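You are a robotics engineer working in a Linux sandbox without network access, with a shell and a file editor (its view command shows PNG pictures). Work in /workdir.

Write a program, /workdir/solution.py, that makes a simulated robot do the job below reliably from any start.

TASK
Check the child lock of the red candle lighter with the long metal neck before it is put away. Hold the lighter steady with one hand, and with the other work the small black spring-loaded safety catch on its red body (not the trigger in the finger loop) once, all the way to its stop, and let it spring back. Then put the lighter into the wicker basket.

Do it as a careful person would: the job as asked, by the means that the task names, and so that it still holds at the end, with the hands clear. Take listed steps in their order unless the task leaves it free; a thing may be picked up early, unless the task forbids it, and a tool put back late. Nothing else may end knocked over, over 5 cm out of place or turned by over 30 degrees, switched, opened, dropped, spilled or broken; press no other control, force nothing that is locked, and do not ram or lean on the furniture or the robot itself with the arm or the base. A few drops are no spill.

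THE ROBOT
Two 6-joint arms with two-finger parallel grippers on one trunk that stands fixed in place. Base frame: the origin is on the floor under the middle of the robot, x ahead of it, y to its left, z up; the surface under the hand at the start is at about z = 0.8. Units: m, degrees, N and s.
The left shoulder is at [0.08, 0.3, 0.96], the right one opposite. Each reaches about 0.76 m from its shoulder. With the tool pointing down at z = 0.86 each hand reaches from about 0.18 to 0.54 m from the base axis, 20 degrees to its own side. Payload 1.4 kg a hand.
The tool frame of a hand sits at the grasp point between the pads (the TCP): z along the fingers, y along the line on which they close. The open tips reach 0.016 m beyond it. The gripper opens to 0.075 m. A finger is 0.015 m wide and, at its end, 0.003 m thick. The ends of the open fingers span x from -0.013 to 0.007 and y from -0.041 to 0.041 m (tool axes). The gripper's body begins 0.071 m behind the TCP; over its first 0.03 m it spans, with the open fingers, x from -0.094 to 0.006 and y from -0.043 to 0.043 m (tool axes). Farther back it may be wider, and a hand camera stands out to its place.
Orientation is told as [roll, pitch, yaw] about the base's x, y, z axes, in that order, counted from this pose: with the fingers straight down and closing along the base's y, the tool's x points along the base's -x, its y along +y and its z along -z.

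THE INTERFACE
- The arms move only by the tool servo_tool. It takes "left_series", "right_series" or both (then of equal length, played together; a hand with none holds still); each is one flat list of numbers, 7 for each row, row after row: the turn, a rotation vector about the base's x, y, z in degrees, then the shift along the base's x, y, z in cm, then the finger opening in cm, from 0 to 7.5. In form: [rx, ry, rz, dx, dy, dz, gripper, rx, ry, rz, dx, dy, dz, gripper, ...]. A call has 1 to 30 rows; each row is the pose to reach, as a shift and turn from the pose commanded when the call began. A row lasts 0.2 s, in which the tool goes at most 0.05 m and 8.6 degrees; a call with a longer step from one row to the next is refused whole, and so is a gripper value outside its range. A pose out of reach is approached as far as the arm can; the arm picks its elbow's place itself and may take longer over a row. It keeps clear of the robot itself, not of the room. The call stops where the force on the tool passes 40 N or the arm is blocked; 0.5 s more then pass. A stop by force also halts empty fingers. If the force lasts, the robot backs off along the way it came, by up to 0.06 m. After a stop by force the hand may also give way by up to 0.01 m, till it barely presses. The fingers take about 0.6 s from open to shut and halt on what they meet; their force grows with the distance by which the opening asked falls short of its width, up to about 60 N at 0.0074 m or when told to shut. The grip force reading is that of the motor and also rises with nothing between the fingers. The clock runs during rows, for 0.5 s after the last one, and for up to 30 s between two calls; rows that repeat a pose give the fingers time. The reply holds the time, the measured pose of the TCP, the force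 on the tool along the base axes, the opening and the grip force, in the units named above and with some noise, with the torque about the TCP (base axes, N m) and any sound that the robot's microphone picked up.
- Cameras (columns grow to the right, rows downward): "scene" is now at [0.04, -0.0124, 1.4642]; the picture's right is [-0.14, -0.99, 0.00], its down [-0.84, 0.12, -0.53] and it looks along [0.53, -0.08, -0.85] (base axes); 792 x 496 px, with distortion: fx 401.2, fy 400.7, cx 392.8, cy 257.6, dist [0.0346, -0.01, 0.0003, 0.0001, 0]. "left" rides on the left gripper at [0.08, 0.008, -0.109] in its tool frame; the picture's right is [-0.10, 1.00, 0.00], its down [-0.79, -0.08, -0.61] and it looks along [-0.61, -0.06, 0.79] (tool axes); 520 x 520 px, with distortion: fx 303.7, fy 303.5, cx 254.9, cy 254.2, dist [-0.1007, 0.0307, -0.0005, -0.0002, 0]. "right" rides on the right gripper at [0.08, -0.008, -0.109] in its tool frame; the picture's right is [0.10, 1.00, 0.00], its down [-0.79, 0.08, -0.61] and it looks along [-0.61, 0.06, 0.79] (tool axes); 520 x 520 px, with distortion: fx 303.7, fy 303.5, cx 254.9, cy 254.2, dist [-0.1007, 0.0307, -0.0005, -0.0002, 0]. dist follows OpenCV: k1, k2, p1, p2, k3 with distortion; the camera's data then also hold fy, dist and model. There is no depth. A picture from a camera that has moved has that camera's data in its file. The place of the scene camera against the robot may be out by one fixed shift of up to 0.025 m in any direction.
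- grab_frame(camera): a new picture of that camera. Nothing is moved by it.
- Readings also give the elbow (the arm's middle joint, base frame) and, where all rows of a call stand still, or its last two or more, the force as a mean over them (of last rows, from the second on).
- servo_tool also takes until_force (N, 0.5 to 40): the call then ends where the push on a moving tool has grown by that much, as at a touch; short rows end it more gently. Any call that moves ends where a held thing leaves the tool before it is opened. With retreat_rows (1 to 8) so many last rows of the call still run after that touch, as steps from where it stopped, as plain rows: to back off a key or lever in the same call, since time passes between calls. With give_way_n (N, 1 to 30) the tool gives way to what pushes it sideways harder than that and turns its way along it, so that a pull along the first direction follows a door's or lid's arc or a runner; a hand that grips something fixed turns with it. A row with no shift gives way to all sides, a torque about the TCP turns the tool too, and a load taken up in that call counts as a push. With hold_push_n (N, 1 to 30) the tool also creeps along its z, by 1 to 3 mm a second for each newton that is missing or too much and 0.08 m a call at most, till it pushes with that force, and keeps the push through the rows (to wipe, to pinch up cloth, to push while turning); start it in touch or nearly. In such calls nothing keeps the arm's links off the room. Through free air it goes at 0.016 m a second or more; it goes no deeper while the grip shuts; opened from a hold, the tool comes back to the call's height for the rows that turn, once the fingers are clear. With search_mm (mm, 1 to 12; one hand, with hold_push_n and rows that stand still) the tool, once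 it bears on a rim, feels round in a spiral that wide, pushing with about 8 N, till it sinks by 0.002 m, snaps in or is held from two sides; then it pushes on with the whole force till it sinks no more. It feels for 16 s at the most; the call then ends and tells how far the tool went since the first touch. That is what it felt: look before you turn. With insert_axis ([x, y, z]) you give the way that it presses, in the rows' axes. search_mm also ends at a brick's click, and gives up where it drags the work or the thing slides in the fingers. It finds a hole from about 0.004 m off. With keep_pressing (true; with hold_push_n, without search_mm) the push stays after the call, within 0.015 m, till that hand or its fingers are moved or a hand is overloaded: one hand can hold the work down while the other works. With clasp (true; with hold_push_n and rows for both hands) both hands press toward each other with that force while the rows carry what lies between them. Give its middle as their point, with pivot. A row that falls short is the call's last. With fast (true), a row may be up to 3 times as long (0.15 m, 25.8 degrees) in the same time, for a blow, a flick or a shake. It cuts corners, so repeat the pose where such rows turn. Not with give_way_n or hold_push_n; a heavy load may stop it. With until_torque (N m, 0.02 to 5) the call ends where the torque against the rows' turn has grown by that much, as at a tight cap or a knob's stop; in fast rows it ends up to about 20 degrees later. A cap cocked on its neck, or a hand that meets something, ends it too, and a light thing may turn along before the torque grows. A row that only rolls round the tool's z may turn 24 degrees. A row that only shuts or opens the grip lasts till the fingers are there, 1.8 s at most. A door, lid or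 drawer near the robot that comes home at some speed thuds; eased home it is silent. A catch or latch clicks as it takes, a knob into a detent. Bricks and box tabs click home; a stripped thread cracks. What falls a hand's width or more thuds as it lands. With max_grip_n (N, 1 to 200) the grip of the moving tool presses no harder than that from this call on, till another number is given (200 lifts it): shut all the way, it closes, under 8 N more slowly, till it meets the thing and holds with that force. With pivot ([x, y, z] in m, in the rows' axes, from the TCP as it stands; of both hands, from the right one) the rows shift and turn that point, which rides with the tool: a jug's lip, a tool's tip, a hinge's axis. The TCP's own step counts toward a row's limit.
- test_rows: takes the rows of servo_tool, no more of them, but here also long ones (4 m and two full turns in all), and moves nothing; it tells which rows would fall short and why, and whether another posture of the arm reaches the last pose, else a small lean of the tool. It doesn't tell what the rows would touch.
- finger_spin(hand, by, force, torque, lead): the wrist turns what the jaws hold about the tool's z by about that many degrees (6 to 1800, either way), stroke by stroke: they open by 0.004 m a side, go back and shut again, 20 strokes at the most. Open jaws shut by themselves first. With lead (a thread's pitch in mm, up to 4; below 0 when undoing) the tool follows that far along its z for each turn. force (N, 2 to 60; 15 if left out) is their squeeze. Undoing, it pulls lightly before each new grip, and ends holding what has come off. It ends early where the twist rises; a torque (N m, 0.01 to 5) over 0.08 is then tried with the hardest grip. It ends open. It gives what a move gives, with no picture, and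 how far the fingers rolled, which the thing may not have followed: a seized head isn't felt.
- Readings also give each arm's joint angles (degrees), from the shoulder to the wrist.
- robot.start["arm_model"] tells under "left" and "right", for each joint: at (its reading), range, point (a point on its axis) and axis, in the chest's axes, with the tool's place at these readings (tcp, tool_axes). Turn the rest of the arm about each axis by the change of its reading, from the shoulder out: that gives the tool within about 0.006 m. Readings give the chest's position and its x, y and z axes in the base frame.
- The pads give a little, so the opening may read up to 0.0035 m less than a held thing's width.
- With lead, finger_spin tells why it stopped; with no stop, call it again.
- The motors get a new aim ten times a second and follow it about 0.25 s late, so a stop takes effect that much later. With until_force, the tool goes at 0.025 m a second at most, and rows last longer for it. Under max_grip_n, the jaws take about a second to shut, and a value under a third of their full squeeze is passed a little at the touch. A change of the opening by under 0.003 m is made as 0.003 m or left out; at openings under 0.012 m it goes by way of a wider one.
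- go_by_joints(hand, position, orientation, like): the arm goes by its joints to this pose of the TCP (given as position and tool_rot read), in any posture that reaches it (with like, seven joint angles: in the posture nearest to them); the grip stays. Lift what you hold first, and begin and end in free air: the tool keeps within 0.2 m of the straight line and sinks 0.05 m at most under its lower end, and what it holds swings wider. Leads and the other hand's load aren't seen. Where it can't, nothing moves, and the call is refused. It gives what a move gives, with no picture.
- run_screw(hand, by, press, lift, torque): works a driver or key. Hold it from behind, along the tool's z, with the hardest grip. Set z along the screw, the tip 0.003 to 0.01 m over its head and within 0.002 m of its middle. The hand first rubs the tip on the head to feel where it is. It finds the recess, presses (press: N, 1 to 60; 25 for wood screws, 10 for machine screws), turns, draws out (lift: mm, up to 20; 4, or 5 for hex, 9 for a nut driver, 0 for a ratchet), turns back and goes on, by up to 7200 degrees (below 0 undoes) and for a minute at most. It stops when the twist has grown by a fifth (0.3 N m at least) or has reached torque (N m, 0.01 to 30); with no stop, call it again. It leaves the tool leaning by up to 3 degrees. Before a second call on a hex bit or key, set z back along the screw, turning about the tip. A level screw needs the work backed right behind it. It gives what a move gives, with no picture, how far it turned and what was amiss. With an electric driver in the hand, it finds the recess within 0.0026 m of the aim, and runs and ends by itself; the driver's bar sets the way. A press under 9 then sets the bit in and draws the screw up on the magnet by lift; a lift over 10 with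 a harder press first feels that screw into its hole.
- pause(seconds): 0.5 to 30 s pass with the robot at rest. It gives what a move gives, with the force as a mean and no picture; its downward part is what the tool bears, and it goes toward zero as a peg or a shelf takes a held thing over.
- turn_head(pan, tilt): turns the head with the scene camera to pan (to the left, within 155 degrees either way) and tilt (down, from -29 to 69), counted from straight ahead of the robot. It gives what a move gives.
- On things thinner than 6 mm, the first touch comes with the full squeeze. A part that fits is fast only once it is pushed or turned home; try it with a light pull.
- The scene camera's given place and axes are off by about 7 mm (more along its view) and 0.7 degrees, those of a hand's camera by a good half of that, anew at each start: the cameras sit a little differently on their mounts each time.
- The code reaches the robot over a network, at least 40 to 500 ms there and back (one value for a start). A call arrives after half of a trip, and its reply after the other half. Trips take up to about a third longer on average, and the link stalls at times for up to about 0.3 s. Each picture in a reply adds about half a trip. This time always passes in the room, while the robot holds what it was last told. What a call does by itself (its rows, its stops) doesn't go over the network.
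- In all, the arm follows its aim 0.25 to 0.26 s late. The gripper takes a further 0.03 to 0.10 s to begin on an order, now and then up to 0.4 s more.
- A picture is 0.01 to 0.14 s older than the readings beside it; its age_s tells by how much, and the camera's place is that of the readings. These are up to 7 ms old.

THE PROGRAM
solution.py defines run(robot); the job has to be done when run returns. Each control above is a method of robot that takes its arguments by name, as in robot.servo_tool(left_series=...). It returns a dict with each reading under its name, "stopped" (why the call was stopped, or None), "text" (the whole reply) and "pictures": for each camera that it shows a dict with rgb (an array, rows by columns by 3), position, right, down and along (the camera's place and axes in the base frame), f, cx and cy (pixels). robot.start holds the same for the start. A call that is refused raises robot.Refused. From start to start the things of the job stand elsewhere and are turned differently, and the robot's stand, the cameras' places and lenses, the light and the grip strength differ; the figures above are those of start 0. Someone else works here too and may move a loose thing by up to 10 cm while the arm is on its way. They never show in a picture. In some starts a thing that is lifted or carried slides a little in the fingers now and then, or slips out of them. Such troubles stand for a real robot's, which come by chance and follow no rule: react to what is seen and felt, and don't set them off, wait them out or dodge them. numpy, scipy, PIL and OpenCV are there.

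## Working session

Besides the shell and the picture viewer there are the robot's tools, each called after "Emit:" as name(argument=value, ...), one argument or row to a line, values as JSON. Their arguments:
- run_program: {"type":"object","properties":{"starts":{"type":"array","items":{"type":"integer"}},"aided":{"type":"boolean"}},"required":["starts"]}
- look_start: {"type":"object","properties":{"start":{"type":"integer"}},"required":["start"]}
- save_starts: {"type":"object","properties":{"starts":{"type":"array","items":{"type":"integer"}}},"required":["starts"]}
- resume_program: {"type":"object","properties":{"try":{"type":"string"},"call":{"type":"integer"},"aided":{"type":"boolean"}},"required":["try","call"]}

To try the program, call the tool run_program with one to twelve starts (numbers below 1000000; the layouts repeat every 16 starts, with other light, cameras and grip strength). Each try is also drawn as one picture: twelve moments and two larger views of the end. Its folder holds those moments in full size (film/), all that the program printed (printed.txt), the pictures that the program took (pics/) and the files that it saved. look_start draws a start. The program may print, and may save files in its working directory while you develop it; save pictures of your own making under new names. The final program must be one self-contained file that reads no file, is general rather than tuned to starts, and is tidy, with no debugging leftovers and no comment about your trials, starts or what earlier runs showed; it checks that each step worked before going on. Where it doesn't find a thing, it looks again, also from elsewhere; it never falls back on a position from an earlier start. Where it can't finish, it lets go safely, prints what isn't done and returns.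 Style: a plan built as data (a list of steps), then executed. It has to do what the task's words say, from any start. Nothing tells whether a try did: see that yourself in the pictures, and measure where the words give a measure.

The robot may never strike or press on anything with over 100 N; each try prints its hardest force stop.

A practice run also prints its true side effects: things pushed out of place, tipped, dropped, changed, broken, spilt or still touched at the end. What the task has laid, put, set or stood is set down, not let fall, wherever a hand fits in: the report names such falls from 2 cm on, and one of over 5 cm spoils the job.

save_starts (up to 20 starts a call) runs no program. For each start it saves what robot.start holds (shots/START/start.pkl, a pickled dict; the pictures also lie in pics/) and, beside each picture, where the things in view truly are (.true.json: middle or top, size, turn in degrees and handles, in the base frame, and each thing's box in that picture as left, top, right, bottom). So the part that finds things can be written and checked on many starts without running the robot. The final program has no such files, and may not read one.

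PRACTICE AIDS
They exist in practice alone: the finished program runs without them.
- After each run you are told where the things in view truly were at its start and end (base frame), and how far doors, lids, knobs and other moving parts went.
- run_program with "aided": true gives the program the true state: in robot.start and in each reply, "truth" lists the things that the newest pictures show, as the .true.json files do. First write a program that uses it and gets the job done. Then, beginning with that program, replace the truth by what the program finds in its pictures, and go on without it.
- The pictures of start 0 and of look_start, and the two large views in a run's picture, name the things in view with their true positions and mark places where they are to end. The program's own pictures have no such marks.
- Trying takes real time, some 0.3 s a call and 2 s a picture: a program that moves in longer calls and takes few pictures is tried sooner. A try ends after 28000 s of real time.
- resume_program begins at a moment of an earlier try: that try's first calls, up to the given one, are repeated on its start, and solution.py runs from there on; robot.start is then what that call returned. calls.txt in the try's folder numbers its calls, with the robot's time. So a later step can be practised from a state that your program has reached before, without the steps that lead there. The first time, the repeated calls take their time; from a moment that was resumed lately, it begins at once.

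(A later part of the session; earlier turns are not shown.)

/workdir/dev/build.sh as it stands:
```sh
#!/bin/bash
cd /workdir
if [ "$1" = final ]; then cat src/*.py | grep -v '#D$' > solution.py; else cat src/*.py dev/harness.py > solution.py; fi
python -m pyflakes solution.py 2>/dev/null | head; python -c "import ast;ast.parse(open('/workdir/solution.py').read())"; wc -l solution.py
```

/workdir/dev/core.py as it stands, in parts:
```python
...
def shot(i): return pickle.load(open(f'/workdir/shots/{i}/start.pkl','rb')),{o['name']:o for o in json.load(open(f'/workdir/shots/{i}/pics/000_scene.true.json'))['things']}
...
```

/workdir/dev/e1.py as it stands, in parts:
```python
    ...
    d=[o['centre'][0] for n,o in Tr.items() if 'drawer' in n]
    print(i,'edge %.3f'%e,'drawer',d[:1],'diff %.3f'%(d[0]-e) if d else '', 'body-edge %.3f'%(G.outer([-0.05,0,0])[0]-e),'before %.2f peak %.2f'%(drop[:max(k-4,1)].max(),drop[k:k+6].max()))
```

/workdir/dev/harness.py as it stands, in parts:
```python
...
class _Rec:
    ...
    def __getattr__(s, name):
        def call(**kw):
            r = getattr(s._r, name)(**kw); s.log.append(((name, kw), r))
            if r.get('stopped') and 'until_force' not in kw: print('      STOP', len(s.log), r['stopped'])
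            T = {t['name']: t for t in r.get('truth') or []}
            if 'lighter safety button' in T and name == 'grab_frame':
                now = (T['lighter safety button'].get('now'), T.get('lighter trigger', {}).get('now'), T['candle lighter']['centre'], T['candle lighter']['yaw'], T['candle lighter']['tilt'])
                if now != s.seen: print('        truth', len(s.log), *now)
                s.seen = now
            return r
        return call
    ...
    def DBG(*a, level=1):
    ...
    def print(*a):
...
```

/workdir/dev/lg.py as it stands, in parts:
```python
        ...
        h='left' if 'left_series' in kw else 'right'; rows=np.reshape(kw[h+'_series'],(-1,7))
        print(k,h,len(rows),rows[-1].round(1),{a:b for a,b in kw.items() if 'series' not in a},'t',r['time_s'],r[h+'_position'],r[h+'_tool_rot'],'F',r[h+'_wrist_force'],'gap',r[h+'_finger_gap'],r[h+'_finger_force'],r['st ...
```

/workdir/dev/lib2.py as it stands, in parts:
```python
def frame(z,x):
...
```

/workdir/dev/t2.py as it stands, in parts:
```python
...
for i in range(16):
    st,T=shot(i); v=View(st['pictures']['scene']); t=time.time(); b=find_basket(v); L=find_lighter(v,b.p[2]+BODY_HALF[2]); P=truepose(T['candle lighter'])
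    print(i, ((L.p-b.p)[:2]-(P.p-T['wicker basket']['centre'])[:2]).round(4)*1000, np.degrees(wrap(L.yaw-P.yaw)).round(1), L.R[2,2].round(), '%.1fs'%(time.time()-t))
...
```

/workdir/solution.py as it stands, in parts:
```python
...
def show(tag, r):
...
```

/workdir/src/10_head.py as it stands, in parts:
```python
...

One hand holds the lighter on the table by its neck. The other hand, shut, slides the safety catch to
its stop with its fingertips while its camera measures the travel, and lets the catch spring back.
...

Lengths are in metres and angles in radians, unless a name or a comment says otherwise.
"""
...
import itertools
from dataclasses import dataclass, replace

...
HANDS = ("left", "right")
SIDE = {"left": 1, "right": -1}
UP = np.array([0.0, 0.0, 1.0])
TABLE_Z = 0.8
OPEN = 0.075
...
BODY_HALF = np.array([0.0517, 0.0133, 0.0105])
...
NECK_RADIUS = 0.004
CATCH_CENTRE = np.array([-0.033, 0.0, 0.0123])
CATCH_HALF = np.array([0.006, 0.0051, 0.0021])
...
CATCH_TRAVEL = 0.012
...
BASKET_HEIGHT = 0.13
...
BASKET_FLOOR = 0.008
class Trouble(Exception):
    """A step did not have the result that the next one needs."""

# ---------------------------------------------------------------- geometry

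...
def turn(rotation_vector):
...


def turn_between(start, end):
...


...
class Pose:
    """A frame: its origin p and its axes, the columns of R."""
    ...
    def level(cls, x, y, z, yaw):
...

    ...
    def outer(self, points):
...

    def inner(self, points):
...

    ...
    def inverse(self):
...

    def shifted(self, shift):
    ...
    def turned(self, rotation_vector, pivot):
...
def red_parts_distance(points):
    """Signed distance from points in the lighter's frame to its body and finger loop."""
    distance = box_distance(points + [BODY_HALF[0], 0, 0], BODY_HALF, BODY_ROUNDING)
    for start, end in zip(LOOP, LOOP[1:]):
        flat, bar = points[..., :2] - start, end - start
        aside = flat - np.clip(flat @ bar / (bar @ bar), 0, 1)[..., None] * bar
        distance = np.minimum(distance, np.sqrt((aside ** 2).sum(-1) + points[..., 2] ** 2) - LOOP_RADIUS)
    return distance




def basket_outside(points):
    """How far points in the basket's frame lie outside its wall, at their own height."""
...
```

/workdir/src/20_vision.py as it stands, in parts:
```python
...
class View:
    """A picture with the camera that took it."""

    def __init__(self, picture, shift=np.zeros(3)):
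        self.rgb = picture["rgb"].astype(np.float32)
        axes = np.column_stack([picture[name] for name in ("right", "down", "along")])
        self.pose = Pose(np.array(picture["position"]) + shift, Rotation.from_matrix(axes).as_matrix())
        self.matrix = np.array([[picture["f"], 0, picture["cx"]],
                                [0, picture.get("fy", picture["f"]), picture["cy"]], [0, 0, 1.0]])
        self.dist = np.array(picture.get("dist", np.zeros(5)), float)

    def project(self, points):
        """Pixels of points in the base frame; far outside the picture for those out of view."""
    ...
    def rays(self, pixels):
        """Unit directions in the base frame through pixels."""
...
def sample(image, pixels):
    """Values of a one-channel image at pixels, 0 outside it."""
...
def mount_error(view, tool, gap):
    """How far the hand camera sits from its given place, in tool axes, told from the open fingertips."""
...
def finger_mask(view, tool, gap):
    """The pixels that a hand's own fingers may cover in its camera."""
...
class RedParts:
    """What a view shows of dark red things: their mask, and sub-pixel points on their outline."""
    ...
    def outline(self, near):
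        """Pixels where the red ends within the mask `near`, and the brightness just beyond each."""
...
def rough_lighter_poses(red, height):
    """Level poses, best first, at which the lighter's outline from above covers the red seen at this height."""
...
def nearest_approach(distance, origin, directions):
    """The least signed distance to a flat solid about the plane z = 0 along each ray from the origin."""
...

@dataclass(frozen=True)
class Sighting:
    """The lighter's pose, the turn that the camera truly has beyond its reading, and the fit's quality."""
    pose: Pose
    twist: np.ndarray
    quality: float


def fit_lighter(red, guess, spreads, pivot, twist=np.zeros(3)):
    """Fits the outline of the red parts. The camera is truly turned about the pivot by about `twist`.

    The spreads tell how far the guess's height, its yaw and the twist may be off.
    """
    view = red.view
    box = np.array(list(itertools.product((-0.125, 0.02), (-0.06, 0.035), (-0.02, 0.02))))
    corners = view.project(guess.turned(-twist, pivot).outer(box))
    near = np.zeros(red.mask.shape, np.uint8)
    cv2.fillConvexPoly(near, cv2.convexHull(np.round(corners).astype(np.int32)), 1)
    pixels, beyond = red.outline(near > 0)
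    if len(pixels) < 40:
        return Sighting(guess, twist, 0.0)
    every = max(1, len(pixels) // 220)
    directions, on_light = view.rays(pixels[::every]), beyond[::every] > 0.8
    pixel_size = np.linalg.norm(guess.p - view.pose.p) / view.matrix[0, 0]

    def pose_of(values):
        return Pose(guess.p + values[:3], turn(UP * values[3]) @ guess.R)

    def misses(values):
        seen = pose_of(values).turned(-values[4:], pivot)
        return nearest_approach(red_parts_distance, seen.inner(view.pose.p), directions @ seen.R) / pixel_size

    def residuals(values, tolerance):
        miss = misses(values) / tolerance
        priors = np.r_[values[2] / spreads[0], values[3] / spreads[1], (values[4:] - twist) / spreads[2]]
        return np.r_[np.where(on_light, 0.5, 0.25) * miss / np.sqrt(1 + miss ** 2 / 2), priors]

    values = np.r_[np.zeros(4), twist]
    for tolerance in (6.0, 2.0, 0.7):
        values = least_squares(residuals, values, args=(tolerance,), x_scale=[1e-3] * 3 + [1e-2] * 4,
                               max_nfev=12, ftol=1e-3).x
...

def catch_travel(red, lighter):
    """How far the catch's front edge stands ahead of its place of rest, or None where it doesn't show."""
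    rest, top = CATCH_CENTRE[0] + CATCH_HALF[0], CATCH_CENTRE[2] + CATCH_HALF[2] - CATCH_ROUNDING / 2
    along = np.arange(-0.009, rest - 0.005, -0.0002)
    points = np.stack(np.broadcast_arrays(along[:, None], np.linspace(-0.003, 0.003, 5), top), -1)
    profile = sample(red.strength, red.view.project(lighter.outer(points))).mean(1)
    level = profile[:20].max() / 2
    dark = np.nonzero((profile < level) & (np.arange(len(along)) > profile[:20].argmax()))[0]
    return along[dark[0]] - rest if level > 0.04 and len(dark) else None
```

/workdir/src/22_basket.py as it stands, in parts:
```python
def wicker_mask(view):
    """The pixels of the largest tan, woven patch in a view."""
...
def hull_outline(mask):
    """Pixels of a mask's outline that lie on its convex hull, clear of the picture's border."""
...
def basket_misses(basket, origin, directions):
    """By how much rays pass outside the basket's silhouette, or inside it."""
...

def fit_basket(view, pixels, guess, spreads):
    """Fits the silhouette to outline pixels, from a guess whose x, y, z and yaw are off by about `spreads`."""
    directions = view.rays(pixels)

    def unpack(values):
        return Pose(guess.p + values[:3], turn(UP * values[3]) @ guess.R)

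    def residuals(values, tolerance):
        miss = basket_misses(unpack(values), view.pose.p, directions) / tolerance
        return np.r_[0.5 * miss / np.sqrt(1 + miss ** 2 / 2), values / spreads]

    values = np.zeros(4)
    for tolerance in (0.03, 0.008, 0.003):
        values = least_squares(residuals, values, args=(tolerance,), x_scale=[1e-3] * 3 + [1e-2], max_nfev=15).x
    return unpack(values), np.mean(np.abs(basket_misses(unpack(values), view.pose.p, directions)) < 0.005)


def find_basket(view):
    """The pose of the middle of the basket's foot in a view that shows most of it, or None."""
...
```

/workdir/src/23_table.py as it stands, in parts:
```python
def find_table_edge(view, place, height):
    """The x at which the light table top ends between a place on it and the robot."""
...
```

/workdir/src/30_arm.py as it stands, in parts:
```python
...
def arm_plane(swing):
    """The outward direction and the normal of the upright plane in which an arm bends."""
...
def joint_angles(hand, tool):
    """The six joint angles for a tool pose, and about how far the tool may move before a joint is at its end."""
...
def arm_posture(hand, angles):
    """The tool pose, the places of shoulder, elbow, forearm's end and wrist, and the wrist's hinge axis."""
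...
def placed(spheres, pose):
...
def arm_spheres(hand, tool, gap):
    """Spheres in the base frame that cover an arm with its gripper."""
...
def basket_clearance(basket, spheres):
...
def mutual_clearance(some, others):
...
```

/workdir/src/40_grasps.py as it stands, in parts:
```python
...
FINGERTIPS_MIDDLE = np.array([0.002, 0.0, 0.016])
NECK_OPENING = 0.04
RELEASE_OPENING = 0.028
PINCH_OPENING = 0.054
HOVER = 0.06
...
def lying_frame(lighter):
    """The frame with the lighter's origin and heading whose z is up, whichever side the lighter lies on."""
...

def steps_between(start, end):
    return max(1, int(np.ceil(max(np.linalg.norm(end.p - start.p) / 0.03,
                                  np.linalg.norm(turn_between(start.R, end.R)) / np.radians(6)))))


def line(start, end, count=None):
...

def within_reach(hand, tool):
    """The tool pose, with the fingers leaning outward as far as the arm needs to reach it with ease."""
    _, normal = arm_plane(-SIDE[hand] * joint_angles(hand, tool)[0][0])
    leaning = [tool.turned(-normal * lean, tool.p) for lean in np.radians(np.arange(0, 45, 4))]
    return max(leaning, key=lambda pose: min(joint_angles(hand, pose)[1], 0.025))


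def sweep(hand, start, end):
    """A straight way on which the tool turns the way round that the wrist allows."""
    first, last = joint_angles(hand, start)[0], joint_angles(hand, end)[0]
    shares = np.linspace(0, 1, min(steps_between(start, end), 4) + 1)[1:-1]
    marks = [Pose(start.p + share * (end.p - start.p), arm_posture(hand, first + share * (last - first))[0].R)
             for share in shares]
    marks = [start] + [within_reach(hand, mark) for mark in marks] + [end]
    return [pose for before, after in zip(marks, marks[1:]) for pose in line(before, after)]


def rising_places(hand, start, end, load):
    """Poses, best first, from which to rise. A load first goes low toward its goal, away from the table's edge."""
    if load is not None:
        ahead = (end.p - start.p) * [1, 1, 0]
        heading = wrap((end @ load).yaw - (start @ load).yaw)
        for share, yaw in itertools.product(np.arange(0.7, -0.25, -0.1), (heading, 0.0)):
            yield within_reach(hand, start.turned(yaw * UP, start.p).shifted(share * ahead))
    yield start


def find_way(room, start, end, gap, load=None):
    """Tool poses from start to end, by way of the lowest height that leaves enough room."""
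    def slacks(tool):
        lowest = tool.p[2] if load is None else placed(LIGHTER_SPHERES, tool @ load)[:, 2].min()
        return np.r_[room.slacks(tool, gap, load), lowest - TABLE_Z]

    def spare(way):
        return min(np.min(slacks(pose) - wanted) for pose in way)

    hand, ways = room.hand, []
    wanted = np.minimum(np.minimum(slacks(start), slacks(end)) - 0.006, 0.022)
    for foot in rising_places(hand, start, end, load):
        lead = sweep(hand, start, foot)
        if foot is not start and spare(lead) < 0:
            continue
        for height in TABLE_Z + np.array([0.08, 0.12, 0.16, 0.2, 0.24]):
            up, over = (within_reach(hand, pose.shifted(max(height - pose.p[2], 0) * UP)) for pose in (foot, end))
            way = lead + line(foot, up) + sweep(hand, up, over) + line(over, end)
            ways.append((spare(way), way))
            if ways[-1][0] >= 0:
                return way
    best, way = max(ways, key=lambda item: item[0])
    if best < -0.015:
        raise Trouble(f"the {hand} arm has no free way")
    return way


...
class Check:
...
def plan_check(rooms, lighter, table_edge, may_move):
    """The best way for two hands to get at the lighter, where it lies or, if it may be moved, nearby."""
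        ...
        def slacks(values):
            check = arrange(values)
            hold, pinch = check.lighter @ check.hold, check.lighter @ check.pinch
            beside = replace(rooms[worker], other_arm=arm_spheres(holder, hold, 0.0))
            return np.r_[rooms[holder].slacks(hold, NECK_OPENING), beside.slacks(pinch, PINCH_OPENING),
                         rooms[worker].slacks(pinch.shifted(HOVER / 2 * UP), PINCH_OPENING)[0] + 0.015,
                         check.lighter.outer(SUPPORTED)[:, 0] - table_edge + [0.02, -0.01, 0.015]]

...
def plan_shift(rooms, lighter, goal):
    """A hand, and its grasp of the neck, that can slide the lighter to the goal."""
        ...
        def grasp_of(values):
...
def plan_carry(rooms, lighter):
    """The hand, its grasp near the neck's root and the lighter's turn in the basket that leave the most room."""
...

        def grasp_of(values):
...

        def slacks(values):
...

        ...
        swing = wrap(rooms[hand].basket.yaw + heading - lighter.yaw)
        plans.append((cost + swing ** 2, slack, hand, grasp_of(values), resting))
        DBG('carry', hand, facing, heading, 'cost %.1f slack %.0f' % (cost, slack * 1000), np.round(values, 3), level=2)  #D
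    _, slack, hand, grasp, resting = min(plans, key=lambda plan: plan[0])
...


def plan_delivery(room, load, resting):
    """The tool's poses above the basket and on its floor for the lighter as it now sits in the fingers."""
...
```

```bash
cd /workdir && mkdir -p dev/old1 && cp src/*.py dev/old1/ && python - <<'E'
def sub(p, old, new, count=1):
    s=open(p).read(); assert old in s, (p, old); open(p,'w').write(s.replace(old,new) if count==0 else s.replace(old,new,count))
def between(p, a, b, new):
    s=open(p).read(); i=s.index(a); j=s.index(b,i) if b else len(s); open(p,'w').write(s[:i]+new+s[j:])

p='src/10_head.py'
between(p,'One hand holds the lighter','Lengths are in','''One hand holds the lighter on the table by its neck. The other sets one fingertip behind the safety catch
and one in front of the body and closes, which slides the catch to its stop; it then opens, and the catch
springs back. The lighter is taken by its neck, carried to the basket and set down on the basket's floor.
The scene camera finds the things; the hands' cameras steer the fingers and check each result.

''')
sub(p,'    return distance\n\n\n\n\ndef basket_outside','    return distance\n\n\ndef basket_outside')
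sub(p,'# ---------------------------------------------------------------- geometry','# ---------------------------------------------------------------- geometry')
s=open(p).read(); open(p,'w').write(s.rstrip('\n')+'\n\n\n')

p='src/20_vision.py'
sub(p,'''    def __init__(self, picture, shift=np.zeros(3)):
        self.rgb = picture["rgb"].astype(np.float32)
        axes = np.column_stack([picture[name] for name in ("right", "down", "along")])
        self.pose = Pose(np.array(picture["position"]) + shift, Rotation.from_matrix(axes).as_matrix())
''','''    def __init__(self, picture, correction=Pose(np.zeros(3), np.eye(3))):
        self.rgb = picture["rgb"].astype(np.float32)
        axes = np.column_stack([picture[name] for name in ("right", "down", "along")])
        self.pose = correction @ Pose(np.array(picture["position"]), Rotation.from_matrix(axes).as_matrix())
''')
between(p,'@dataclass(frozen=True)\nclass Sighting','def catch_travel','''@dataclass(frozen=True)
class Sighting:
    """The lighter as the view has it, the further turn that the camera truly has, and the pose that follows."""
    seen: Pose
    twist: np.ndarray
    pose: Pose
    quality: float


def fit_lighter(red, guess, spreads, pivot):
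    """Fits the outline of the red parts, allowing for a camera that is turned a little about the pivot.

    The spreads tell how far the guess's height, its yaw and the camera's turn may be off.
    """
    view = red.view
    box = np.array(list(itertools.product((-0.125, 0.02), (-0.06, 0.035), (-0.02, 0.02))))
    near = np.zeros(red.mask.shape, np.uint8)
    cv2.fillConvexPoly(near, cv2.convexHull(np.round(view.project(guess.outer(box))).astype(np.int32)), 1)
    pixels, beyond = red.outline(near > 0)
    if len(pixels) < 40:
        return Sighting(guess, np.zeros(3), guess, 0.0)
    every = max(1, len(pixels) // 220)
    directions, on_light = view.rays(pixels[::every]), beyond[::every] > 0.8
    pixel_size = np.linalg.norm(guess.p - view.pose.p) / view.matrix[0, 0]

    def poses_of(values):
        pose = Pose(guess.p + values[:3], turn(UP * values[3]) @ guess.R)
        return pose.turned(-values[4:], pivot), pose

    def misses(values):
        seen, _ = poses_of(values)
        return nearest_approach(red_parts_distance, seen.inner(view.pose.p), directions @ seen.R) / pixel_size

    def residuals(values, tolerance):
        miss = misses(values) / tolerance
        priors = np.r_[values[2] / spreads[0], values[3] / spreads[1], values[4:] / spreads[2]]
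        return np.r_[np.where(on_light, 0.5, 0.25) * miss / np.sqrt(1 + miss ** 2 / 2), priors]

    values = np.zeros(7)
    for tolerance in (6.0, 2.0, 0.7):
        values = least_squares(residuals, values, args=(tolerance,), x_scale=[1e-3] * 3 + [1e-2] * 4,
                               max_nfev=12, ftol=1e-3).x
    quality = np.mean(np.abs(misses(values)[on_light]) < 1.0) if on_light.sum() > 20 else 0.0
    seen, pose = poses_of(values)
    return Sighting(seen, values[4:], pose, quality)


def best_sighting(red, guesses, spreads, pivot):
    """The best of the fits that start from these guesses, or None if none is good."""
    sightings = [fit_lighter(red, guess, spreads, pivot) for guess in guesses]
    return max((one for one in sightings if one.quality > 0.6), key=lambda one: one.quality, default=None)


def find_lighter(view, height, guesses=None):
    """The pose of the lighter that lies at this height in a view from afar, or None."""
    red = RedParts(view)
    sighting = best_sighting(red, guesses or rough_lighter_poses(red, height), (0.001, 1.0, 0.001), view.pose.p)
    return sighting and sighting.pose


def red_share(red, lighter, along):
    """The share of red in what a view shows of a strip along the lighter; None if it shows too little."""
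    strip = np.stack(np.broadcast_arrays(along[:, None], [-0.007, 0, 0.007], 0.005), -1).reshape(-1, 3)
    pixels = red.view.project(lighter.outer(strip))
    showing = pixels[sample((~red.hidden).astype(np.float32), pixels) > 0.99]
    return sample(red.mask.astype(np.float32), showing).mean() if len(showing) > 9 else None


def shows_lighter_at(red, lighter):
    """Whether a view agrees with this pose: red along the body and none along the neck, as far as both show."""
    body = red_share(red, lighter, np.r_[-0.095:-0.045:0.004, -0.02:-0.006:0.002])
    neck = red_share(red, lighter, np.r_[0.014:0.08:0.004])
    DBG('shows', body, neck)  #D
    return (body is None or body > 0.25) and (neck is None or neck < 0.25)


''')

p='src/22_basket.py'
open(p,'a').write('''

def follow_basket(view, basket, spheres):
    """The basket's pose in a view in which these spheres may hide part of it: as before, unless it has moved."""
    pixels = hull_outline(wicker_mask(view))
    if len(pixels):
        toward = spheres[:, :3] - view.pose.p
        beside = np.linalg.norm(np.cross(view.rays(pixels)[:, None], toward), axis=-1) - spheres[:, 3]
        pixels = pixels[beside.min(1) > 0.012]
    if len(pixels) < 25:
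        return basket
    guesses = [basket] + [basket.shifted(basket.R[:, 0] * along) for along in (-0.06, 0.06)]
    moved, quality = max((fit_basket(view, pixels, guess, [0.1, 0.1, 0.001, 0.1]) for guess in guesses),
                         key=lambda fit: fit[1])
    before = basket_agreement(basket, view.pose.p, view.rays(pixels))
    DBG('basket', len(pixels), 'agrees %.2f refit %.2f' % (before, quality), (moved.p - basket.p) * 1000)  #D
    return moved if quality > max(0.7, before + 0.15) else basket


def in_basket(basket, lighter):
    """Whether the lighter's body lies within the basket's walls."""
    return bool(np.all(basket_outside(basket.inner(lighter.outer([[-0.08, 0, 0], [-0.02, 0, 0]]))) < 0))
''')
sub(p,'''def fit_basket(view''','''def basket_agreement(basket, origin, directions):
    return np.mean(np.abs(basket_misses(basket, origin, directions)) < 0.005)


def fit_basket(view''')
sub(p,"np.mean(np.abs(basket_misses(unpack(values), view.pose.p, directions)) < 0.005)","basket_agreement(unpack(values), view.pose.p, directions)")

p='src/40_grasps.py'
between(p,'@dataclass(frozen=True)\nclass Room','def steps_between','''@dataclass(frozen=True)
class Room:
    """What a hand has to keep clear of: its joints' ends, the basket and the other arm.

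    `twist` and `shift` lead from the tool's pose as it is read to its true one.
    """
    hand: str
    twist: np.ndarray
    shift: np.ndarray
    basket: Pose
    other_arm: np.ndarray = None

    def joints(self, tool):
        return joint_angles(self.hand, tool.turned(-self.twist, tool.p).shifted(-self.shift))

    def spheres(self, tool, gap):
        return arm_spheres(self.hand, tool.shifted(-self.shift), gap) + [*self.shift, 0]

    def slacks(self, tool, gap, load=None):
        """The distances left at a tool pose; `load` is the pose of the held lighter in the tool's frame."""
        spheres = self.spheres(tool, gap)
        slacks = [self.joints(tool)[1], basket_clearance(self.basket, spheres)]
        if load is not None:
            slacks.append(basket_clearance(self.basket, placed(LIGHTER_SPHERES, tool @ load)) + 0.005)
        if self.other_arm is not None:
            slacks.append(mutual_clearance(spheres, self.other_arm))
        return np.array(slacks)


''')
between(p,'def within_reach','def rising_places','''def within_reach(room, tool):
    """The tool pose, with the fingers leaning outward as far as the arm needs to reach it with ease."""
    _, normal = arm_plane(-SIDE[room.hand] * room.joints(tool)[0][0])
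    leaning = [tool.turned(-normal * lean, tool.p) for lean in np.radians(np.arange(0, 45, 4))]
    return max(leaning, key=lambda pose: min(room.joints(pose)[1], 0.025))


def sweep(room, start, end):
    """A straight way on which the tool turns the way round that the wrist allows."""
    first, last = room.joints(start)[0], room.joints(end)[0]
    marks = []
    for share in np.linspace(0, 1, min(steps_between(start, end), 4) + 1)[1:-1]:
        axes = turn(room.twist) @ arm_posture(room.hand, first + share * (last - first))[0].R
        marks.append(within_reach(room, Pose(start.p + share * (end.p - start.p), axes)))
    marks = [start, *marks, end]
    return [pose for before, after in zip(marks, marks[1:]) for pose in line(before, after)]


''')
s=open(p).read()
s=s.replace('rising_places(hand,','rising_places(room,').replace('within_reach(hand,','within_reach(room,').replace('sweep(hand,','sweep(room,')
s=s.replace('    hand, ways = room.hand, []\n','    ways = []\n').replace('f"the {hand} arm has no free way"','f"the {room.hand} arm has no free way"')
s=s.replace('other_arm=arm_spheres(holder, hold, 0.0)','other_arm=rooms[holder].spheres(hold, 0.0)')
s=s.replace("plans.append((cost + swing ** 2, slack, hand, grasp_of(values), resting))","plans.append((cost + swing ** 2 + 2 * (facing > 0), slack, hand, grasp_of(values), resting))")
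open(p,'w').write(s)
E
cat > src/50_motion.py <<'E'


# ---------------------------------------------------------------- moving

class Arm:
    """One arm with its gripper and camera. Its poses are the true ones, as far as sight has corrected them."""

    def __init__(self, robot, hand, readings):
        self.robot, self.hand, self.readings = robot, hand, readings
        self.opening = OPEN
        self.twist, self.shift = np.zeros(3), np.zeros(3)
        self.has_sighted = False
        self.way_out = []
        self.mount = None
        self.learn_mount(robot.start["pictures"][hand])

    @property
    def reading(self):
        axes = Rotation.from_euler("xyz", self.readings[f"{self.hand}_tool_rot"], degrees=True).as_matrix()
        return Pose(np.array(self.readings[f"{self.hand}_position"]), axes @ np.diag([-1.0, 1.0, -1.0]))

    @property
    def tool(self):
        return self.reading.turned(self.twist, self.reading.p).shifted(self.shift)

    @property
    def gap(self):
        return max(self.readings[f"{self.hand}_finger_gap"], 0.0)

    @property
    def holds_neck(self):
        return self.opening == 0 and NECK_RADIUS < self.gap < 3 * NECK_RADIUS

    def learn_mount(self, picture):
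        if self.mount is None and self.gap > 0.03:
            self.mount = mount_error(View(picture), self.reading, self.gap)

    def look(self):
        """A new view from the hand's camera, and the red in it."""
        picture = self.robot.grab_frame(camera=self.hand)["pictures"][self.hand]
        self.learn_mount(picture)
        mounted = self.tool @ Pose(np.zeros(3) if self.mount is None else self.mount, np.eye(3))
        view = View(picture, mounted @ self.reading.inverse())
        return RedParts(view, finger_mask(view, self.tool, self.gap))

    def play(self, way, **options):
        """Sends the tool through these poses; returns why it stopped early, or None."""
        start = self.tool
        for first in range(0, len(way), 24):
            poses = way[first:first + 24]
            rows = [[*np.degrees(turn_between(start.R, pose.R)), *100 * (pose.p - start.p), 100 * self.opening]
                    for pose in poses]
            try:
                reply = self.robot.servo_tool(**{f"{self.hand}_series": np.ravel(rows).tolist()}, **options)
            except self.robot.Refused as refusal:
                raise Trouble(f"a move of the {self.hand} arm was refused: {refusal}") from refusal
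            self.readings.update(reply)
            if reply["stopped"]:
                return reply["stopped"]
            start = poses[-1]
        return None

    def follow(self, way):
        stopped = self.play(way + way[-1:])
        if stopped:
            raise Trouble(f"the {self.hand} arm was {stopped}")

    def move(self, goal):
        self.follow(line(self.tool, goal))

    def slow_line(self, goal, step):
        return line(self.tool, goal, max(int(np.linalg.norm(goal.p - self.tool.p) / step), steps_between(self.tool, goal)))

    def feel_down(self, floor):
        """Sinks slowly toward the pose `floor` and beyond till the hand touches and gets no lower."""
        for _ in range(4):
            height = self.tool.p[2]
            touched = self.play(self.slow_line(floor.shifted(-0.028 * UP), 0.004), until_force=8)
            if not touched or height - self.tool.p[2] < 0.0015:
                return

    def bear_down(self, floor):
        """Sinks to the pose `floor` and on till the soft arm stays behind its command, then eases off again.

        This works with the arm stretched, where the joints' friction drowns the force of a touch.
        """
        for depth in (0.02, 0.035):
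            aim = floor.shifted(-depth * UP)
            self.follow(self.slow_line(aim, 0.008))
            behind = self.tool.p[2] - aim.p[2]
            if behind > 0.008:
                self.move(self.tool.shifted(0.6 * behind * UP))
                return True
        return False

    def set_fingers(self, opening, force=200):
        self.opening = opening
        self.play([self.tool] * 3, max_grip_n=force)

    def back_out(self):
        """Leaves the place of work by the way the hand came."""
        while self.way_out:
            self.play(line(self.tool, self.way_out.pop()))
E
cat > src/60_job.py <<'E'


# ---------------------------------------------------------------- the job

HEAD_POSES = ((0, 58), (22, 58), (-22, 58), (0, 68), (0, 45))
LIFT = 0.04
# The fingers' gap from the back of the catch to the front of the body, with the catch at its stop.
GAP_AT_STOP = CATCH_HALF[0] - CATCH_CENTRE[0] - CATCH_TRAVEL


def park_pose(hand):
    return Pose(np.array([0.33, 0.33 * SIDE[hand], TABLE_Z + 0.13]), np.diag([-1.0, 1.0, -1.0]))


class Job:
    """The steps of the job, and what is known about the lighter and the basket.

    Places are as the scene camera has them, with the table at its known height.
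    """

    def __init__(self, robot):
        self.robot = robot
        self.readings = dict(robot.start)
        self.arms = {hand: Arm(robot, hand, self.readings) for hand in HANDS}
        self.scene_lift = 0.0
        self.lighter = self.basket = self.table_edge = self.check = None
        self.carrier = self.load = self.picked_at = self.resting = None

    # ---- looking

    def scene_view(self):
        picture = self.robot.grab_frame(camera="scene")["pictures"]["scene"]
        return View(picture, Pose(self.scene_lift * UP, np.eye(3)))

    def look_over_table(self):
        """Looks for the basket and the lighter in a new scene picture; tells whether the lighter shows."""
        view = self.scene_view()
        basket = find_basket(view) or self.basket
        if basket is None:
            return False
        lift = TABLE_Z - basket.p[2]
        self.scene_lift += lift
        self.basket = basket.shifted(lift * UP)
        lighter = find_lighter(view, basket.p[2] + BODY_HALF[2])
        if lighter:
            self.lighter = lighter.shifted(lift * UP)
            self.table_edge = find_table_edge(view, lighter.outer([-BODY_HALF[0], 0, 0]), basket.p[2])
            DBG('survey lighter', self.lighter.p, np.degrees(self.lighter.yaw).round(1), 'up %d' % self.lighter.R[2, 2].round(), 'basket', self.basket.p, np.degrees(self.basket.yaw).round(1), 'edge %.3f' % self.table_edge)  #D
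        return lighter is not None

    def survey(self):
        """Finds the basket and the lighter; if need be with the arms aside and the head turned."""
        if self.look_over_table():
            return
        for pan, tilt in HEAD_POSES:
            if self.basket:
                self.park()
            self.readings.update(self.robot.turn_head(pan=pan, tilt=tilt))
            if self.look_over_table():
                return
        raise Trouble("the lighter isn't in sight" if self.basket else "the basket isn't in sight")

    def lighter_unmoved(self):
        """Whether the scene camera shows the lighter where it was."""
        seen = find_lighter(self.scene_view(), self.lighter.p[2], [self.lighter])
        DBG('unmoved?', seen and (seen.p - self.lighter.p) * 1000)  #D
        return seen is not None and np.linalg.norm(seen.p - self.lighter.p) < 0.01

    def first_sight(self, arm, held=False):
        """Finds the lighter in a hand's camera and learns from its known place how far the arm's readings are off."""
        red, hover = arm.look(), arm.reading
        guesses = [self.lighter] + [Pose(np.r_[pose.p[:2], self.lighter.p[2]], self.lighter.R)
                                    for pose in rough_lighter_poses(red, self.lighter.p[2] + 0.003)[:2]]
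        sighting = best_sighting(red, guesses, (0.007, 0.03, 0.025 if arm.has_sighted else 0.05), arm.tool.p)
        if sighting is None:
            raise Trouble("the lighter isn't where it was last seen")
        error = self.lighter.p - sighting.pose.p
        DBG('first sight', arm.hand, 'q %.2f' % sighting.quality, 'error', error * 1000, 'shift', (arm.shift + error) * 1000, 'twist', np.degrees(arm.twist + sighting.twist))  #D
        if not held and np.linalg.norm(error[:2]) > 0.012 and not self.lighter_unmoved():
            self.park(arm)
            if not self.lighter_unmoved():
                raise Trouble("the lighter has been moved")
            self.travel(arm, hover.turned(arm.twist, hover.p).shifted(arm.shift))
        arm.shift, arm.twist, arm.has_sighted = arm.shift + error, arm.twist + sighting.twist, True
        self.lighter = Pose(self.lighter.p, sighting.pose.R)

    def sight(self, arm):
        """Measures the lighter's pose anew with a hand's camera; returns the view's red and the pose as seen."""
        red = arm.look()
        sighting = fit_lighter(red, self.lighter, (0.005, 0.03, 0.02), arm.tool.p)
        DBG('sight', arm.hand, 'q %.2f' % sighting.quality, 'offset', (sighting.pose.p - self.lighter.p) * 1000, 'twist', np.degrees(arm.twist + sighting.twist), 'tip', sighting.seen.inner(arm.tool.outer(FINGERTIPS_MIDDLE)) * 1000, level=1 + (sighting.quality > 0.7))  #D
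        if sighting.quality < 0.35 or np.linalg.norm(sighting.pose.p - self.lighter.p) > 0.02:
            raise Trouble("the lighter has moved")
        self.lighter, arm.twist = sighting.pose, arm.twist + sighting.twist
        return red, sighting.seen

    # ---- moving

    def room(self, hand):
        return Room(hand, self.arms[hand].twist, self.arms[hand].shift, self.basket)

    def rooms(self):
        return {hand: self.room(hand) for hand in HANDS}

    def spheres(self, arm):
        return self.room(arm.hand).spheres(arm.tool, arm.gap)

    def other(self, arm):
        return self.arms[HANDS[1 - HANDS.index(arm.hand)]]

    def shared_room(self, arm):
        return replace(self.room(arm.hand), other_arm=self.spheres(self.other(arm)))

    def travel(self, arm, goal, load=None):
        arm.follow(find_way(self.shared_room(arm), arm.tool, goal, max(arm.gap, arm.opening), load))

    def park(self, *arms):
        """Takes these arms, or both, out of the way."""
        for arm in arms or self.arms.values():
            arm.back_out()
            goal = park_pose(arm.hand).shifted(arm.shift)
            if np.linalg.norm(arm.tool.p - goal.p) > 0.05:
                self.travel(arm, goal)

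    def above(self, grasp, height):
        return (lying_frame(self.lighter) @ grasp).shifted(height * UP)

    def off_grasp(self, arm, grasp):
        """How far the fingertips are from their place in a grasp, along, across and above the lighter."""
        return lying_frame(self.lighter).inner(arm.tool.outer(FINGERTIPS_MIDDLE)) - grasp.outer(FINGERTIPS_MIDDLE)

    def approach(self, arm, grasp, opening, back, held=False):
        """Brings a hand over its grasp, `back` nearer to the body's end, where its camera sights the lighter."""
        def hover():
            return self.above(grasp, HOVER).shifted(-back * self.lighter.R[:, 0])

        arm.opening = opening
        self.travel(arm, hover())
        self.first_sight(arm, held)
        arm.way_out = [hover() if held else self.above(grasp, HOVER)]
        DBG('room', self.shared_room(arm).slacks(self.above(grasp, 0), opening) * 1000)  #D
        if self.shared_room(arm).slacks(self.above(grasp, 0), opening).min() < 0.002:
            raise Trouble(f"the {arm.hand} hand has no room at the lighter")

    def line_up(self, arm, grasp, tolerance, lean_tolerance):
        """Steers the fingertips by sight to just above their place in a grasp."""
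        for _ in range(4):
            arm.move(self.above(grasp, 0.016))
            self.sight(arm)
            lean = np.linalg.norm(turn_between(arm.tool.R, self.above(grasp, 0).R))
            if np.abs(self.off_grasp(arm, grasp)[:2]).max() < tolerance and lean < lean_tolerance:
                return

    def take_neck(self, arm, grasp):
        """Shuts a hand on the neck of the lighter as it lies."""
        self.park(self.other(arm))
        self.approach(arm, grasp, NECK_OPENING, max(grasp.p[0] - 0.06, 0))
        self.line_up(arm, grasp, 0.005, np.radians(4))
        arm.feel_down(self.above(grasp, 0))
        if self.off_grasp(arm, grasp)[2] > 0.005:
            arm.move(self.above(grasp, -0.003))
        _, aside, high = self.off_grasp(arm, grasp)
        DBG('touch', self.off_grasp(arm, grasp) * 1000, 'F', self.readings[arm.hand + '_wrist_force'])  #D
        if abs(aside) > 0.013 or high > 0.008:
            raise Trouble("the fingers didn't get down on both sides of the neck")
        if not shows_lighter_at(arm.look(), lying_frame(self.lighter)):
            raise Trouble("the lighter has moved")
        arm.set_fingers(0.0)
        if not arm.holds_neck:
            raise Trouble("the fingers missed the lighter's neck")

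    def let_go(self, arm):
        arm.set_fingers(NECK_OPENING)
        arm.back_out()

    # ---- checking the child lock

    def plan_hands(self):
        """Chooses the hands for the check; tells how much room they have."""
        if self.lighter.R[2, 2] < 0:
            raise Trouble("the catch doesn't face up")
        self.check = plan_check(self.rooms(), self.lighter, self.table_edge, may_move=False)
        DBG('check', self.check.holder, 'slack %.0f' % (self.check.slack * 1000))  #D
        return self.check.slack

    def make_room(self):
        """Slides the lighter a little if both hands can't get at it where it lies."""
        if self.plan_hands() > 0.018:
            return
        goal = plan_check(self.rooms(), self.lighter, self.table_edge, may_move=True).lighter
        hand, grasp = plan_shift(self.rooms(), self.lighter, goal)
        arm = self.arms[hand]
        self.take_neck(arm, grasp)
        end = Pose.level(*goal.p[:2], self.lighter.p[2], goal.yaw) @ lying_frame(self.lighter).inverse() @ arm.tool
        raised = [pose.shifted(0.015 * UP) for pose in (arm.tool, end)]
        arm.follow(line(arm.tool, raised[0], 2) + line(*raised, 2 * steps_between(*raised)))
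        arm.way_out = [end.shifted(HOVER * UP)]
        arm.feel_down(end)
        self.let_go(arm)
        self.park(arm)
        self.survey()
        if self.plan_hands() < 0.008:
            raise Trouble("there is no room for both hands at the lighter")

    def hold(self):
        self.take_neck(self.arms[self.check.holder], self.check.hold)

    def reach_catch(self):
        """Sets one fingertip on the body behind the catch, with the other in front of the body."""
        arm, pinch = self.arms[self.check.worker], self.check.pinch
        self.approach(arm, pinch, PINCH_OPENING, 0.025, held=True)
        for _ in range(4):
            self.line_up(arm, pinch, 0.0025, np.radians(1.5))
            arm.feel_down(self.above(pinch, 0))
            self.sight(arm)
            DBG('touch', self.off_grasp(arm, pinch) * 1000, 'lean', np.degrees(turn_between(self.above(pinch, 0).R, arm.tool.R) @ self.lighter.R), 'F', self.readings[arm.hand + '_wrist_force'])  #D
            if np.all(np.abs(self.off_grasp(arm, pinch)) < [0.005, 0.0042, 0.003]):
                arm.move(arm.tool.shifted(-0.004 * UP))
                arm.set_fingers(0.044)
                return
        raise Trouble("the fingertips don't get to the catch")

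    def catch_shown(self, arm):
        """The catch's travel in a new picture of the hand, or None where it can't be told."""
        red = arm.look()
        sighting = fit_lighter(red, self.lighter, (0.005, 0.03, 0.02), arm.tool.p)
        travel = catch_travel(red, sighting.seen) if sighting.quality > 0.35 else None
        DBG('catch', None if travel is None else round(travel * 1000, 1), 'q %.2f' % sighting.quality, 'gap', arm.gap, 'grip', self.readings[arm.hand + '_finger_force'], 'tip', sighting.seen.inner(arm.tool.outer(FINGERTIPS_MIDDLE)) * 1000)  #D
        return travel

    def slide_catch(self):
        """Closes the fingers with more and more force till the catch goes no farther."""
        arm = self.arms[self.check.worker]
        if not self.other(arm).holds_neck:
            raise Trouble("the lighter isn't held")
        for force in (28, 40, 55):
            before = arm.gap
            arm.set_fingers(GAP_AT_STOP - 0.007, force)
            if before - arm.gap < 0.0005 and arm.gap < GAP_AT_STOP + 0.002:
                break
        travel = self.catch_shown(arm)
        felt = abs(arm.gap - GAP_AT_STOP) < 0.002
        seen = travel is not None and travel > CATCH_TRAVEL - 0.001
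        if not (seen or felt and (travel is None or travel > CATCH_TRAVEL / 2)):
            raise Trouble("the catch didn't get to its stop")

    def free_catch(self):
        """Opens the fingers and sees that the catch springs back."""
        arm = self.arms[self.check.worker]
        arm.set_fingers(PINCH_OPENING)
        travel = self.catch_shown(arm)
        if travel is None or travel > 0.0025:
            arm.move(self.above(self.check.pinch, 0.016))
            travel = self.catch_shown(arm)
        if travel is None or travel > 0.0025:
            raise Trouble("the catch wasn't seen to spring back")

    def release(self):
        self.park(self.arms[self.check.worker])
        self.let_go(self.arms[self.check.holder])
        self.park()

    # ---- putting it away

    def look_into_basket(self, arm):
        """Whether a hand's camera shows the lighter on the basket's floor."""
        red = arm.look()
        poses = rough_lighter_poses(red, TABLE_Z + BASKET_FLOOR + BODY_HALF[2])
        DBG('in basket?', poses and self.basket.inner(poses[0].outer([-0.05, 0, 0])))  #D
        if poses and in_basket(self.basket, poses[0]):
            self.lighter = poses[0]
            return True
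        return False

    def locate(self):
        """Finds the lighter on the table or, after a slip, in the basket."""
        if self.look_over_table():
            return
        if self.carrier:
            arm = self.carrier
            arm.opening = OPEN
            self.travel(arm, viewing_pose(self.room(arm.hand)))
            found = self.look_into_basket(arm)
            self.park(arm)
            if found:
                return
        self.survey()

    def lies_in_basket(self):
        return in_basket(self.basket, self.lighter)

    def pick_up(self):
        hand, grasp, self.resting = plan_carry(self.rooms(), self.lighter)
        arm = self.carrier = self.arms[hand]
        self.take_neck(arm, grasp)
        self.picked_at, self.load = arm.tool, arm.tool.inverse() @ self.lighter
        arm.way_out = []
        arm.move(self.picked_at.shifted(LIFT * UP))

    def plan_descent(self):
        """Sees how the lighter sits in the fingers and where the basket is; returns the poses above and in it."""
        arm = self.carrier
        if not arm.holds_neck:
            raise Trouble("the lighter has slipped out of the fingers")
        sighting = best_sighting(arm.look(), [arm.tool @ self.load], (0.004, 0.02, 0.1), arm.tool.p)
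        if sighting:
            DBG('load q %.2f' % sighting.quality, 'slid', (arm.tool.inner(sighting.seen.p) - self.load.p) * 1000, np.degrees(turn_between(self.load.R, arm.tool.R.T @ sighting.seen.R)), 'gap', arm.gap)  #D
            self.load = arm.tool.inverse() @ sighting.seen
        self.basket = follow_basket(self.scene_view(), self.basket, self.spheres(arm))
        DBG('believed', self.basket.inner((arm.tool @ self.load).outer([0.017, -0.0135, 0])))  #D
        return plan_delivery(self.room(arm.hand), self.load, self.resting)

    def carry(self):
        above, _ = self.plan_descent()
        self.travel(self.carrier, above, self.load)

    def set_down(self):
        arm = self.carrier
        above, down = self.plan_descent()
        self.travel(arm, above, self.load) if np.linalg.norm(arm.tool.p - above.p) > 0.04 else arm.move(above)
        arm.way_out = [above]
        arm.move(above.toward(down, 0.8))
        borne = arm.bear_down(down)
        DBG('floor', borne, (arm.tool.p - down.p) * 1000, 'F', self.readings[arm.hand + '_wrist_force'])  #D
        if arm.tool.p[2] - down.p[2] > 0.018:
            raise Trouble("the hand didn't get down to the basket's floor")
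        arm.look(); self.scene_view()  #D
        arm.set_fingers(RELEASE_OPENING)
        arm.back_out()

    def confirm(self):
        """Sees the lighter lying in the basket, and takes the hand away."""
        arm = self.carrier
        arm.set_fingers(OPEN)
        inside = self.look_into_basket(arm)
        self.park()
        if not inside:
            raise Trouble("the lighter doesn't show in the basket")

    # ---- after trouble

    def put_back(self, arm):
        """Lays the held lighter on the table: where it was picked up, if it has been carried."""
        if arm is self.carrier:
            arm.back_out()
            self.travel(arm, self.picked_at.shifted(LIFT * UP), self.load)
            arm.bear_down(self.picked_at)
        else:
            arm.feel_down(arm.tool)

    def recover(self):
        """Lets go without dropping anything, and takes both arms out of the way."""
        for arm in sorted(self.arms.values(), key=lambda one: one.holds_neck):
            if arm.holds_neck:
                self.put_back(arm)
                arm.way_out = [arm.tool.shifted(HOVER * UP)]
            if arm.opening != OPEN:
                arm.set_fingers(max(NECK_OPENING, PINCH_OPENING * (arm.opening > 0)))
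            if self.basket:
                self.park(arm)
E
cat > src/90_run.py <<'E'


# ---------------------------------------------------------------- the plan

@dataclass(frozen=True)
class Step:
    """What to do, the step to go on with after trouble, and a test that makes the step needless."""
    name: str
    action: Callable
    after_trouble: str
    unless: Callable = None


PLAN = [
    Step("find the lighter and the basket", Job.survey, "find the lighter and the basket"),
    Step("make room for both hands", Job.make_room, "find the lighter and the basket"),
    Step("hold the lighter steady", Job.hold, "find the lighter and the basket"),
    Step("set the fingers at the catch", Job.reach_catch, "find the lighter and the basket"),
    Step("slide the catch to its stop", Job.slide_catch, "find the lighter and the basket"),
    Step("let the catch spring back", Job.free_catch, "find the lighter again"),
    Step("take both hands off", Job.release, "find the lighter again"),
    Step("find the lighter again", Job.locate, "find the lighter again"),
    Step("pick the lighter up", Job.pick_up, "find the lighter again", Job.lies_in_basket),
    Step("carry it over the basket", Job.carry, "find the lighter again", Job.lies_in_basket),
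    Step("set it down in the basket", Job.set_down, "find the lighter again", Job.lies_in_basket),
    Step("see that it lies in the basket", Job.confirm, "find the lighter again", Job.lies_in_basket),
]
TRIES_PER_STEP = 4


def run(robot):
    job, names = Job(robot), [step.name for step in PLAN]
    troubles = dict.fromkeys(names, 0)
    index = 0
    while index < len(PLAN):
        step = PLAN[index]
        try:
            if not (step.unless and step.unless(job)):
                DBG('==', step.name)  #D
                step.action(job)
            index += 1
        except Trouble as trouble:
            print(f"Trouble in '{step.name}': {trouble}")
            troubles[step.name] += 1
            job.recover()
            if troubles[step.name] == TRIES_PER_STEP:
                print("Not done:", "; ".join(names[index:]))
                return
            index = names.index(step.after_trouble)
    print("Done.")
E
sed -i 's/^from dataclasses import dataclass, replace/from dataclasses import dataclass, replace\nfrom typing import Callable/' src/10_head.py
cat >> src/40_grasps.py <<'E'


def viewing_pose(room):
    """A tool pose over the basket's near side from which the hand's camera sees the basket's floor."""
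    toward = room.basket.p - SHOULDER * [1, SIDE[room.hand], 1]
    outward, normal = arm_plane(np.arctan2(toward[1], toward[0]))
    axes = turn(-normal * np.radians(40)) @ np.column_stack([outward, -normal, -UP])
    return Pose(room.basket.p - 0.08 * outward + (BASKET_HEIGHT + 0.08) * UP, axes)
E
python - <<'E'
p='/workdir/dev/harness.py'; s=open(p).read()
s=s.replace("""T['candle lighter']['yaw'], T['candle lighter']['tilt'])""","""T['candle lighter']['yaw'], T['candle lighter']['tilt'])
                if 'wicker basket' in T: s.basket = T['wicker basket']
                B = getattr(s, 'basket', None)
                if B and T['candle lighter']['centre'][2] > 0.815: now += ('inB', Pose.level(*B['centre'][:2], 0.8, np.radians(B['yaw'])).inner(T['candle lighter']['centre']).round(3).tolist())""")
s=s.replace("if now != s.seen: print","if now != s.seen and (s.seen is None or now[:2] != s.seen[:2] or np.abs(np.subtract(now[2], s.seen[2])).max() > 0.0025): print").replace("                s.seen = now\n","                if now != s.seen and (s.seen is None or now[:2] != s.seen[:2] or np.abs(np.subtract(now[2], s.seen[2])).max() > 0.0025): s.seen = now\n")
s=s.replace("if r.get('stopped') and 'until_force' not in kw: print('      STOP', len(s.log), r['stopped'])","if r.get('stopped') and 'until_force' not in kw: print('      STOP', len(s.log), r['stopped'][:70])")
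open(p,'w').write(s)
E
dev/build.sh
```

```text
1395 solution.py
```

```bash
cd /workdir && python - <<'E'
p='src/40_grasps.py'; s=open(p).read()
s=s[:s.index('def viewing_pose')]+'''def viewing_pose(room):
    """A tool pose over the basket's near side from which the hand's camera sees the basket's floor."""
    toward = room.basket.p - SHOULDER * [1, SIDE[room.hand], 1]
    outward, normal = arm_plane(np.arctan2(toward[1], toward[0]))
    place = room.basket.p - 0.07 * outward + (BASKET_HEIGHT + 0.06) * UP
    return within_reach(room, Pose(place, np.column_stack([-outward, normal, -UP])))
'''
open(p,'w').write(s)
E
cat > dev/t3.py <<'E'
exec(open('/workdir/dev/core.py').read())
for i in range(16):
    st,T=shot(i); b=T['wicker basket']; B=Pose.level(*b['centre'][:2],0.8,np.radians(b['yaw'])); o=[]
    for h in HANDS:
        r=Room(h,np.zeros(3),np.zeros(3),B); P=viewing_pose(r); cam=P.outer([0.08,0,-0.109])
        o.append((h[0],(r.slacks(P,OPEN)*1000).round().tolist(),np.degrees(np.arccos(-P.R[2,2])).round(), (cam-B.p).round(2).tolist()))
    print(i,b['centre'][:2],b['yaw'],T['candle lighter']['centre'][:2],T['candle lighter']['yaw'],*o)
E
python dev/t3.py; dev/build.sh
```

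```text
0 [0.67, 0.03] 90.0 [0.341, 0.056] 101.0 ('l', [25.0, 60.0], np.float64(44.0), [-0.19, 0.08, 0.21]) ('r', [-11.0, 60.0], np.float64(44.0), [-0.18, -0.1, 0.21])
1 [0.67, -0.02] 90.0 [0.382, -0.088] -115.0 ('l', [-4.0, 60.0], np.float64(44.0), [-0.18, 0.09, 0.21]) ('r', [19.0, 60.0], np.float64(44.0), [-0.18, -0.08, 0.21])
2 [0.57, -0.02] 90.0 [0.363, -0.017] 104.0 ('l', [33.0, 57.0], np.float64(32.0), [-0.17, 0.1, 0.24]) ('r', [34.0, 56.0], np.float64(28.0), [-0.17, -0.09, 0.25])
3 [0.57, -0.07] 90.0 [0.313, -0.056] 94.0 ('l', [48.0, 59.0], np.float64(40.0), [-0.16, 0.12, 0.22]) ('r', [38.0, 56.0], np.float64(24.0), [-0.17, -0.08, 0.26])
4 [0.594, -0.089] -88.0 [0.329, -0.053] -153.0 ('l', [33.0, 60.0], np.float64(44.0), [-0.16, 0.12, 0.21]) ('r', [44.0, 57.0], np.float64(28.0), [-0.18, -0.07, 0.25])
5 [0.59, -0.006] 92.0 [0.409, -0.017] 91.0 ('l', [46.0, 58.0], np.float64(36.0), [-0.17, 0.1, 0.23]) ('r', [28.0, 57.0], np.float64(32.0), [-0.17, -0.09, 0.24])
6 [0.617, -0.044] 93.0 [0.358, -0.074] 76.0 ('l', [41.0, 60.0], np.float64(44.0), [-0.17, 0.11, 0.21]) ('r', [44.0, 58.0], np.float64(36.0), [-0.18, -0.08, 0.23])
7 [0.62, -0.02] 90.0 [0.311, 0.109] -68.0 ('l', [28.0, 59.0], np.float64(40.0), [-0.17, 0.1, 0.22]) ('r', [27.0, 58.0], np.float64(36.0), [-0.18, -0.09, 0.23])
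8 [0.6, 0.001] 86.0 [0.352, 0.121] 49.0 ('l', [39.0, 58.0], np.float64(36.0), [-0.17, 0.1, 0.23]) ('r', [38.0, 58.0], np.float64(36.0), [-0.17, -0.1, 0.23])
9 [0.575, -0.038] -88.0 [0.329, 0.087] -98.0 ('l', [40.0, 58.0], np.float64(36.0), [-0.17, 0.11, 0.23]) ('r', [39.0, 57.0], np.float64(28.0), [-0.17, -0.09, 0.25])
10 [0.62, -0.07] 90.0 [0.376, -0.036] 104.0 ('l', [19.0, 60.0], np.float64(44.0), [-0.17, 0.11, 0.21]) ('r', [29.0, 58.0], np.float64(32.0), [-0.18, -0.07, 0.24])
11 [0.611, -0.064] -90.0 [0.279, 0.004] -90.0 ('l', [34.0, 60.0], np.float64(44.0), [-0.17, 0.11, 0.21]) ('r', [36.0, 57.0], np.float64(32.0), [-0.18, -0.08, 0.24])
12 [0.649, -0.136] 92.0 [0.384, 0.028] -77.0 ('l', [-64.0, 60.0], np.float64(44.0), [-0.16, 0.12, 0.21]) ('r', [46.0, 60.0], np.float64(36.0), [-0.19, -0.05, 0.23])
13 [0.62, -0.02] 90.0 [0.327, -0.027] -109.0 ('l', [28.0, 59.0], np.float64(40.0), [-0.17, 0.1, 0.22]) ('r', [27.0, 58.0], np.float64(36.0), [-0.18, -0.09, 0.23])
14 [0.56, 0.013] -180.0 [0.294, -0.037] 101.0 ('l', [41.0, 63.0], np.float64(28.0), [-0.17, 0.1, 0.25]) ('r', [49.0, 63.0], np.float64(32.0), [-0.17, -0.1, 0.24])
15 [0.54, -0.014] -96.0 [0.245, -0.051] 69.0 ('l', [44.0, 56.0], np.float64(28.0), [-0.16, 0.11, 0.25]) ('r', [39.0, 56.0], np.float64(24.0), [-0.16, -0.1, 0.26])
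1395 solution.py
```

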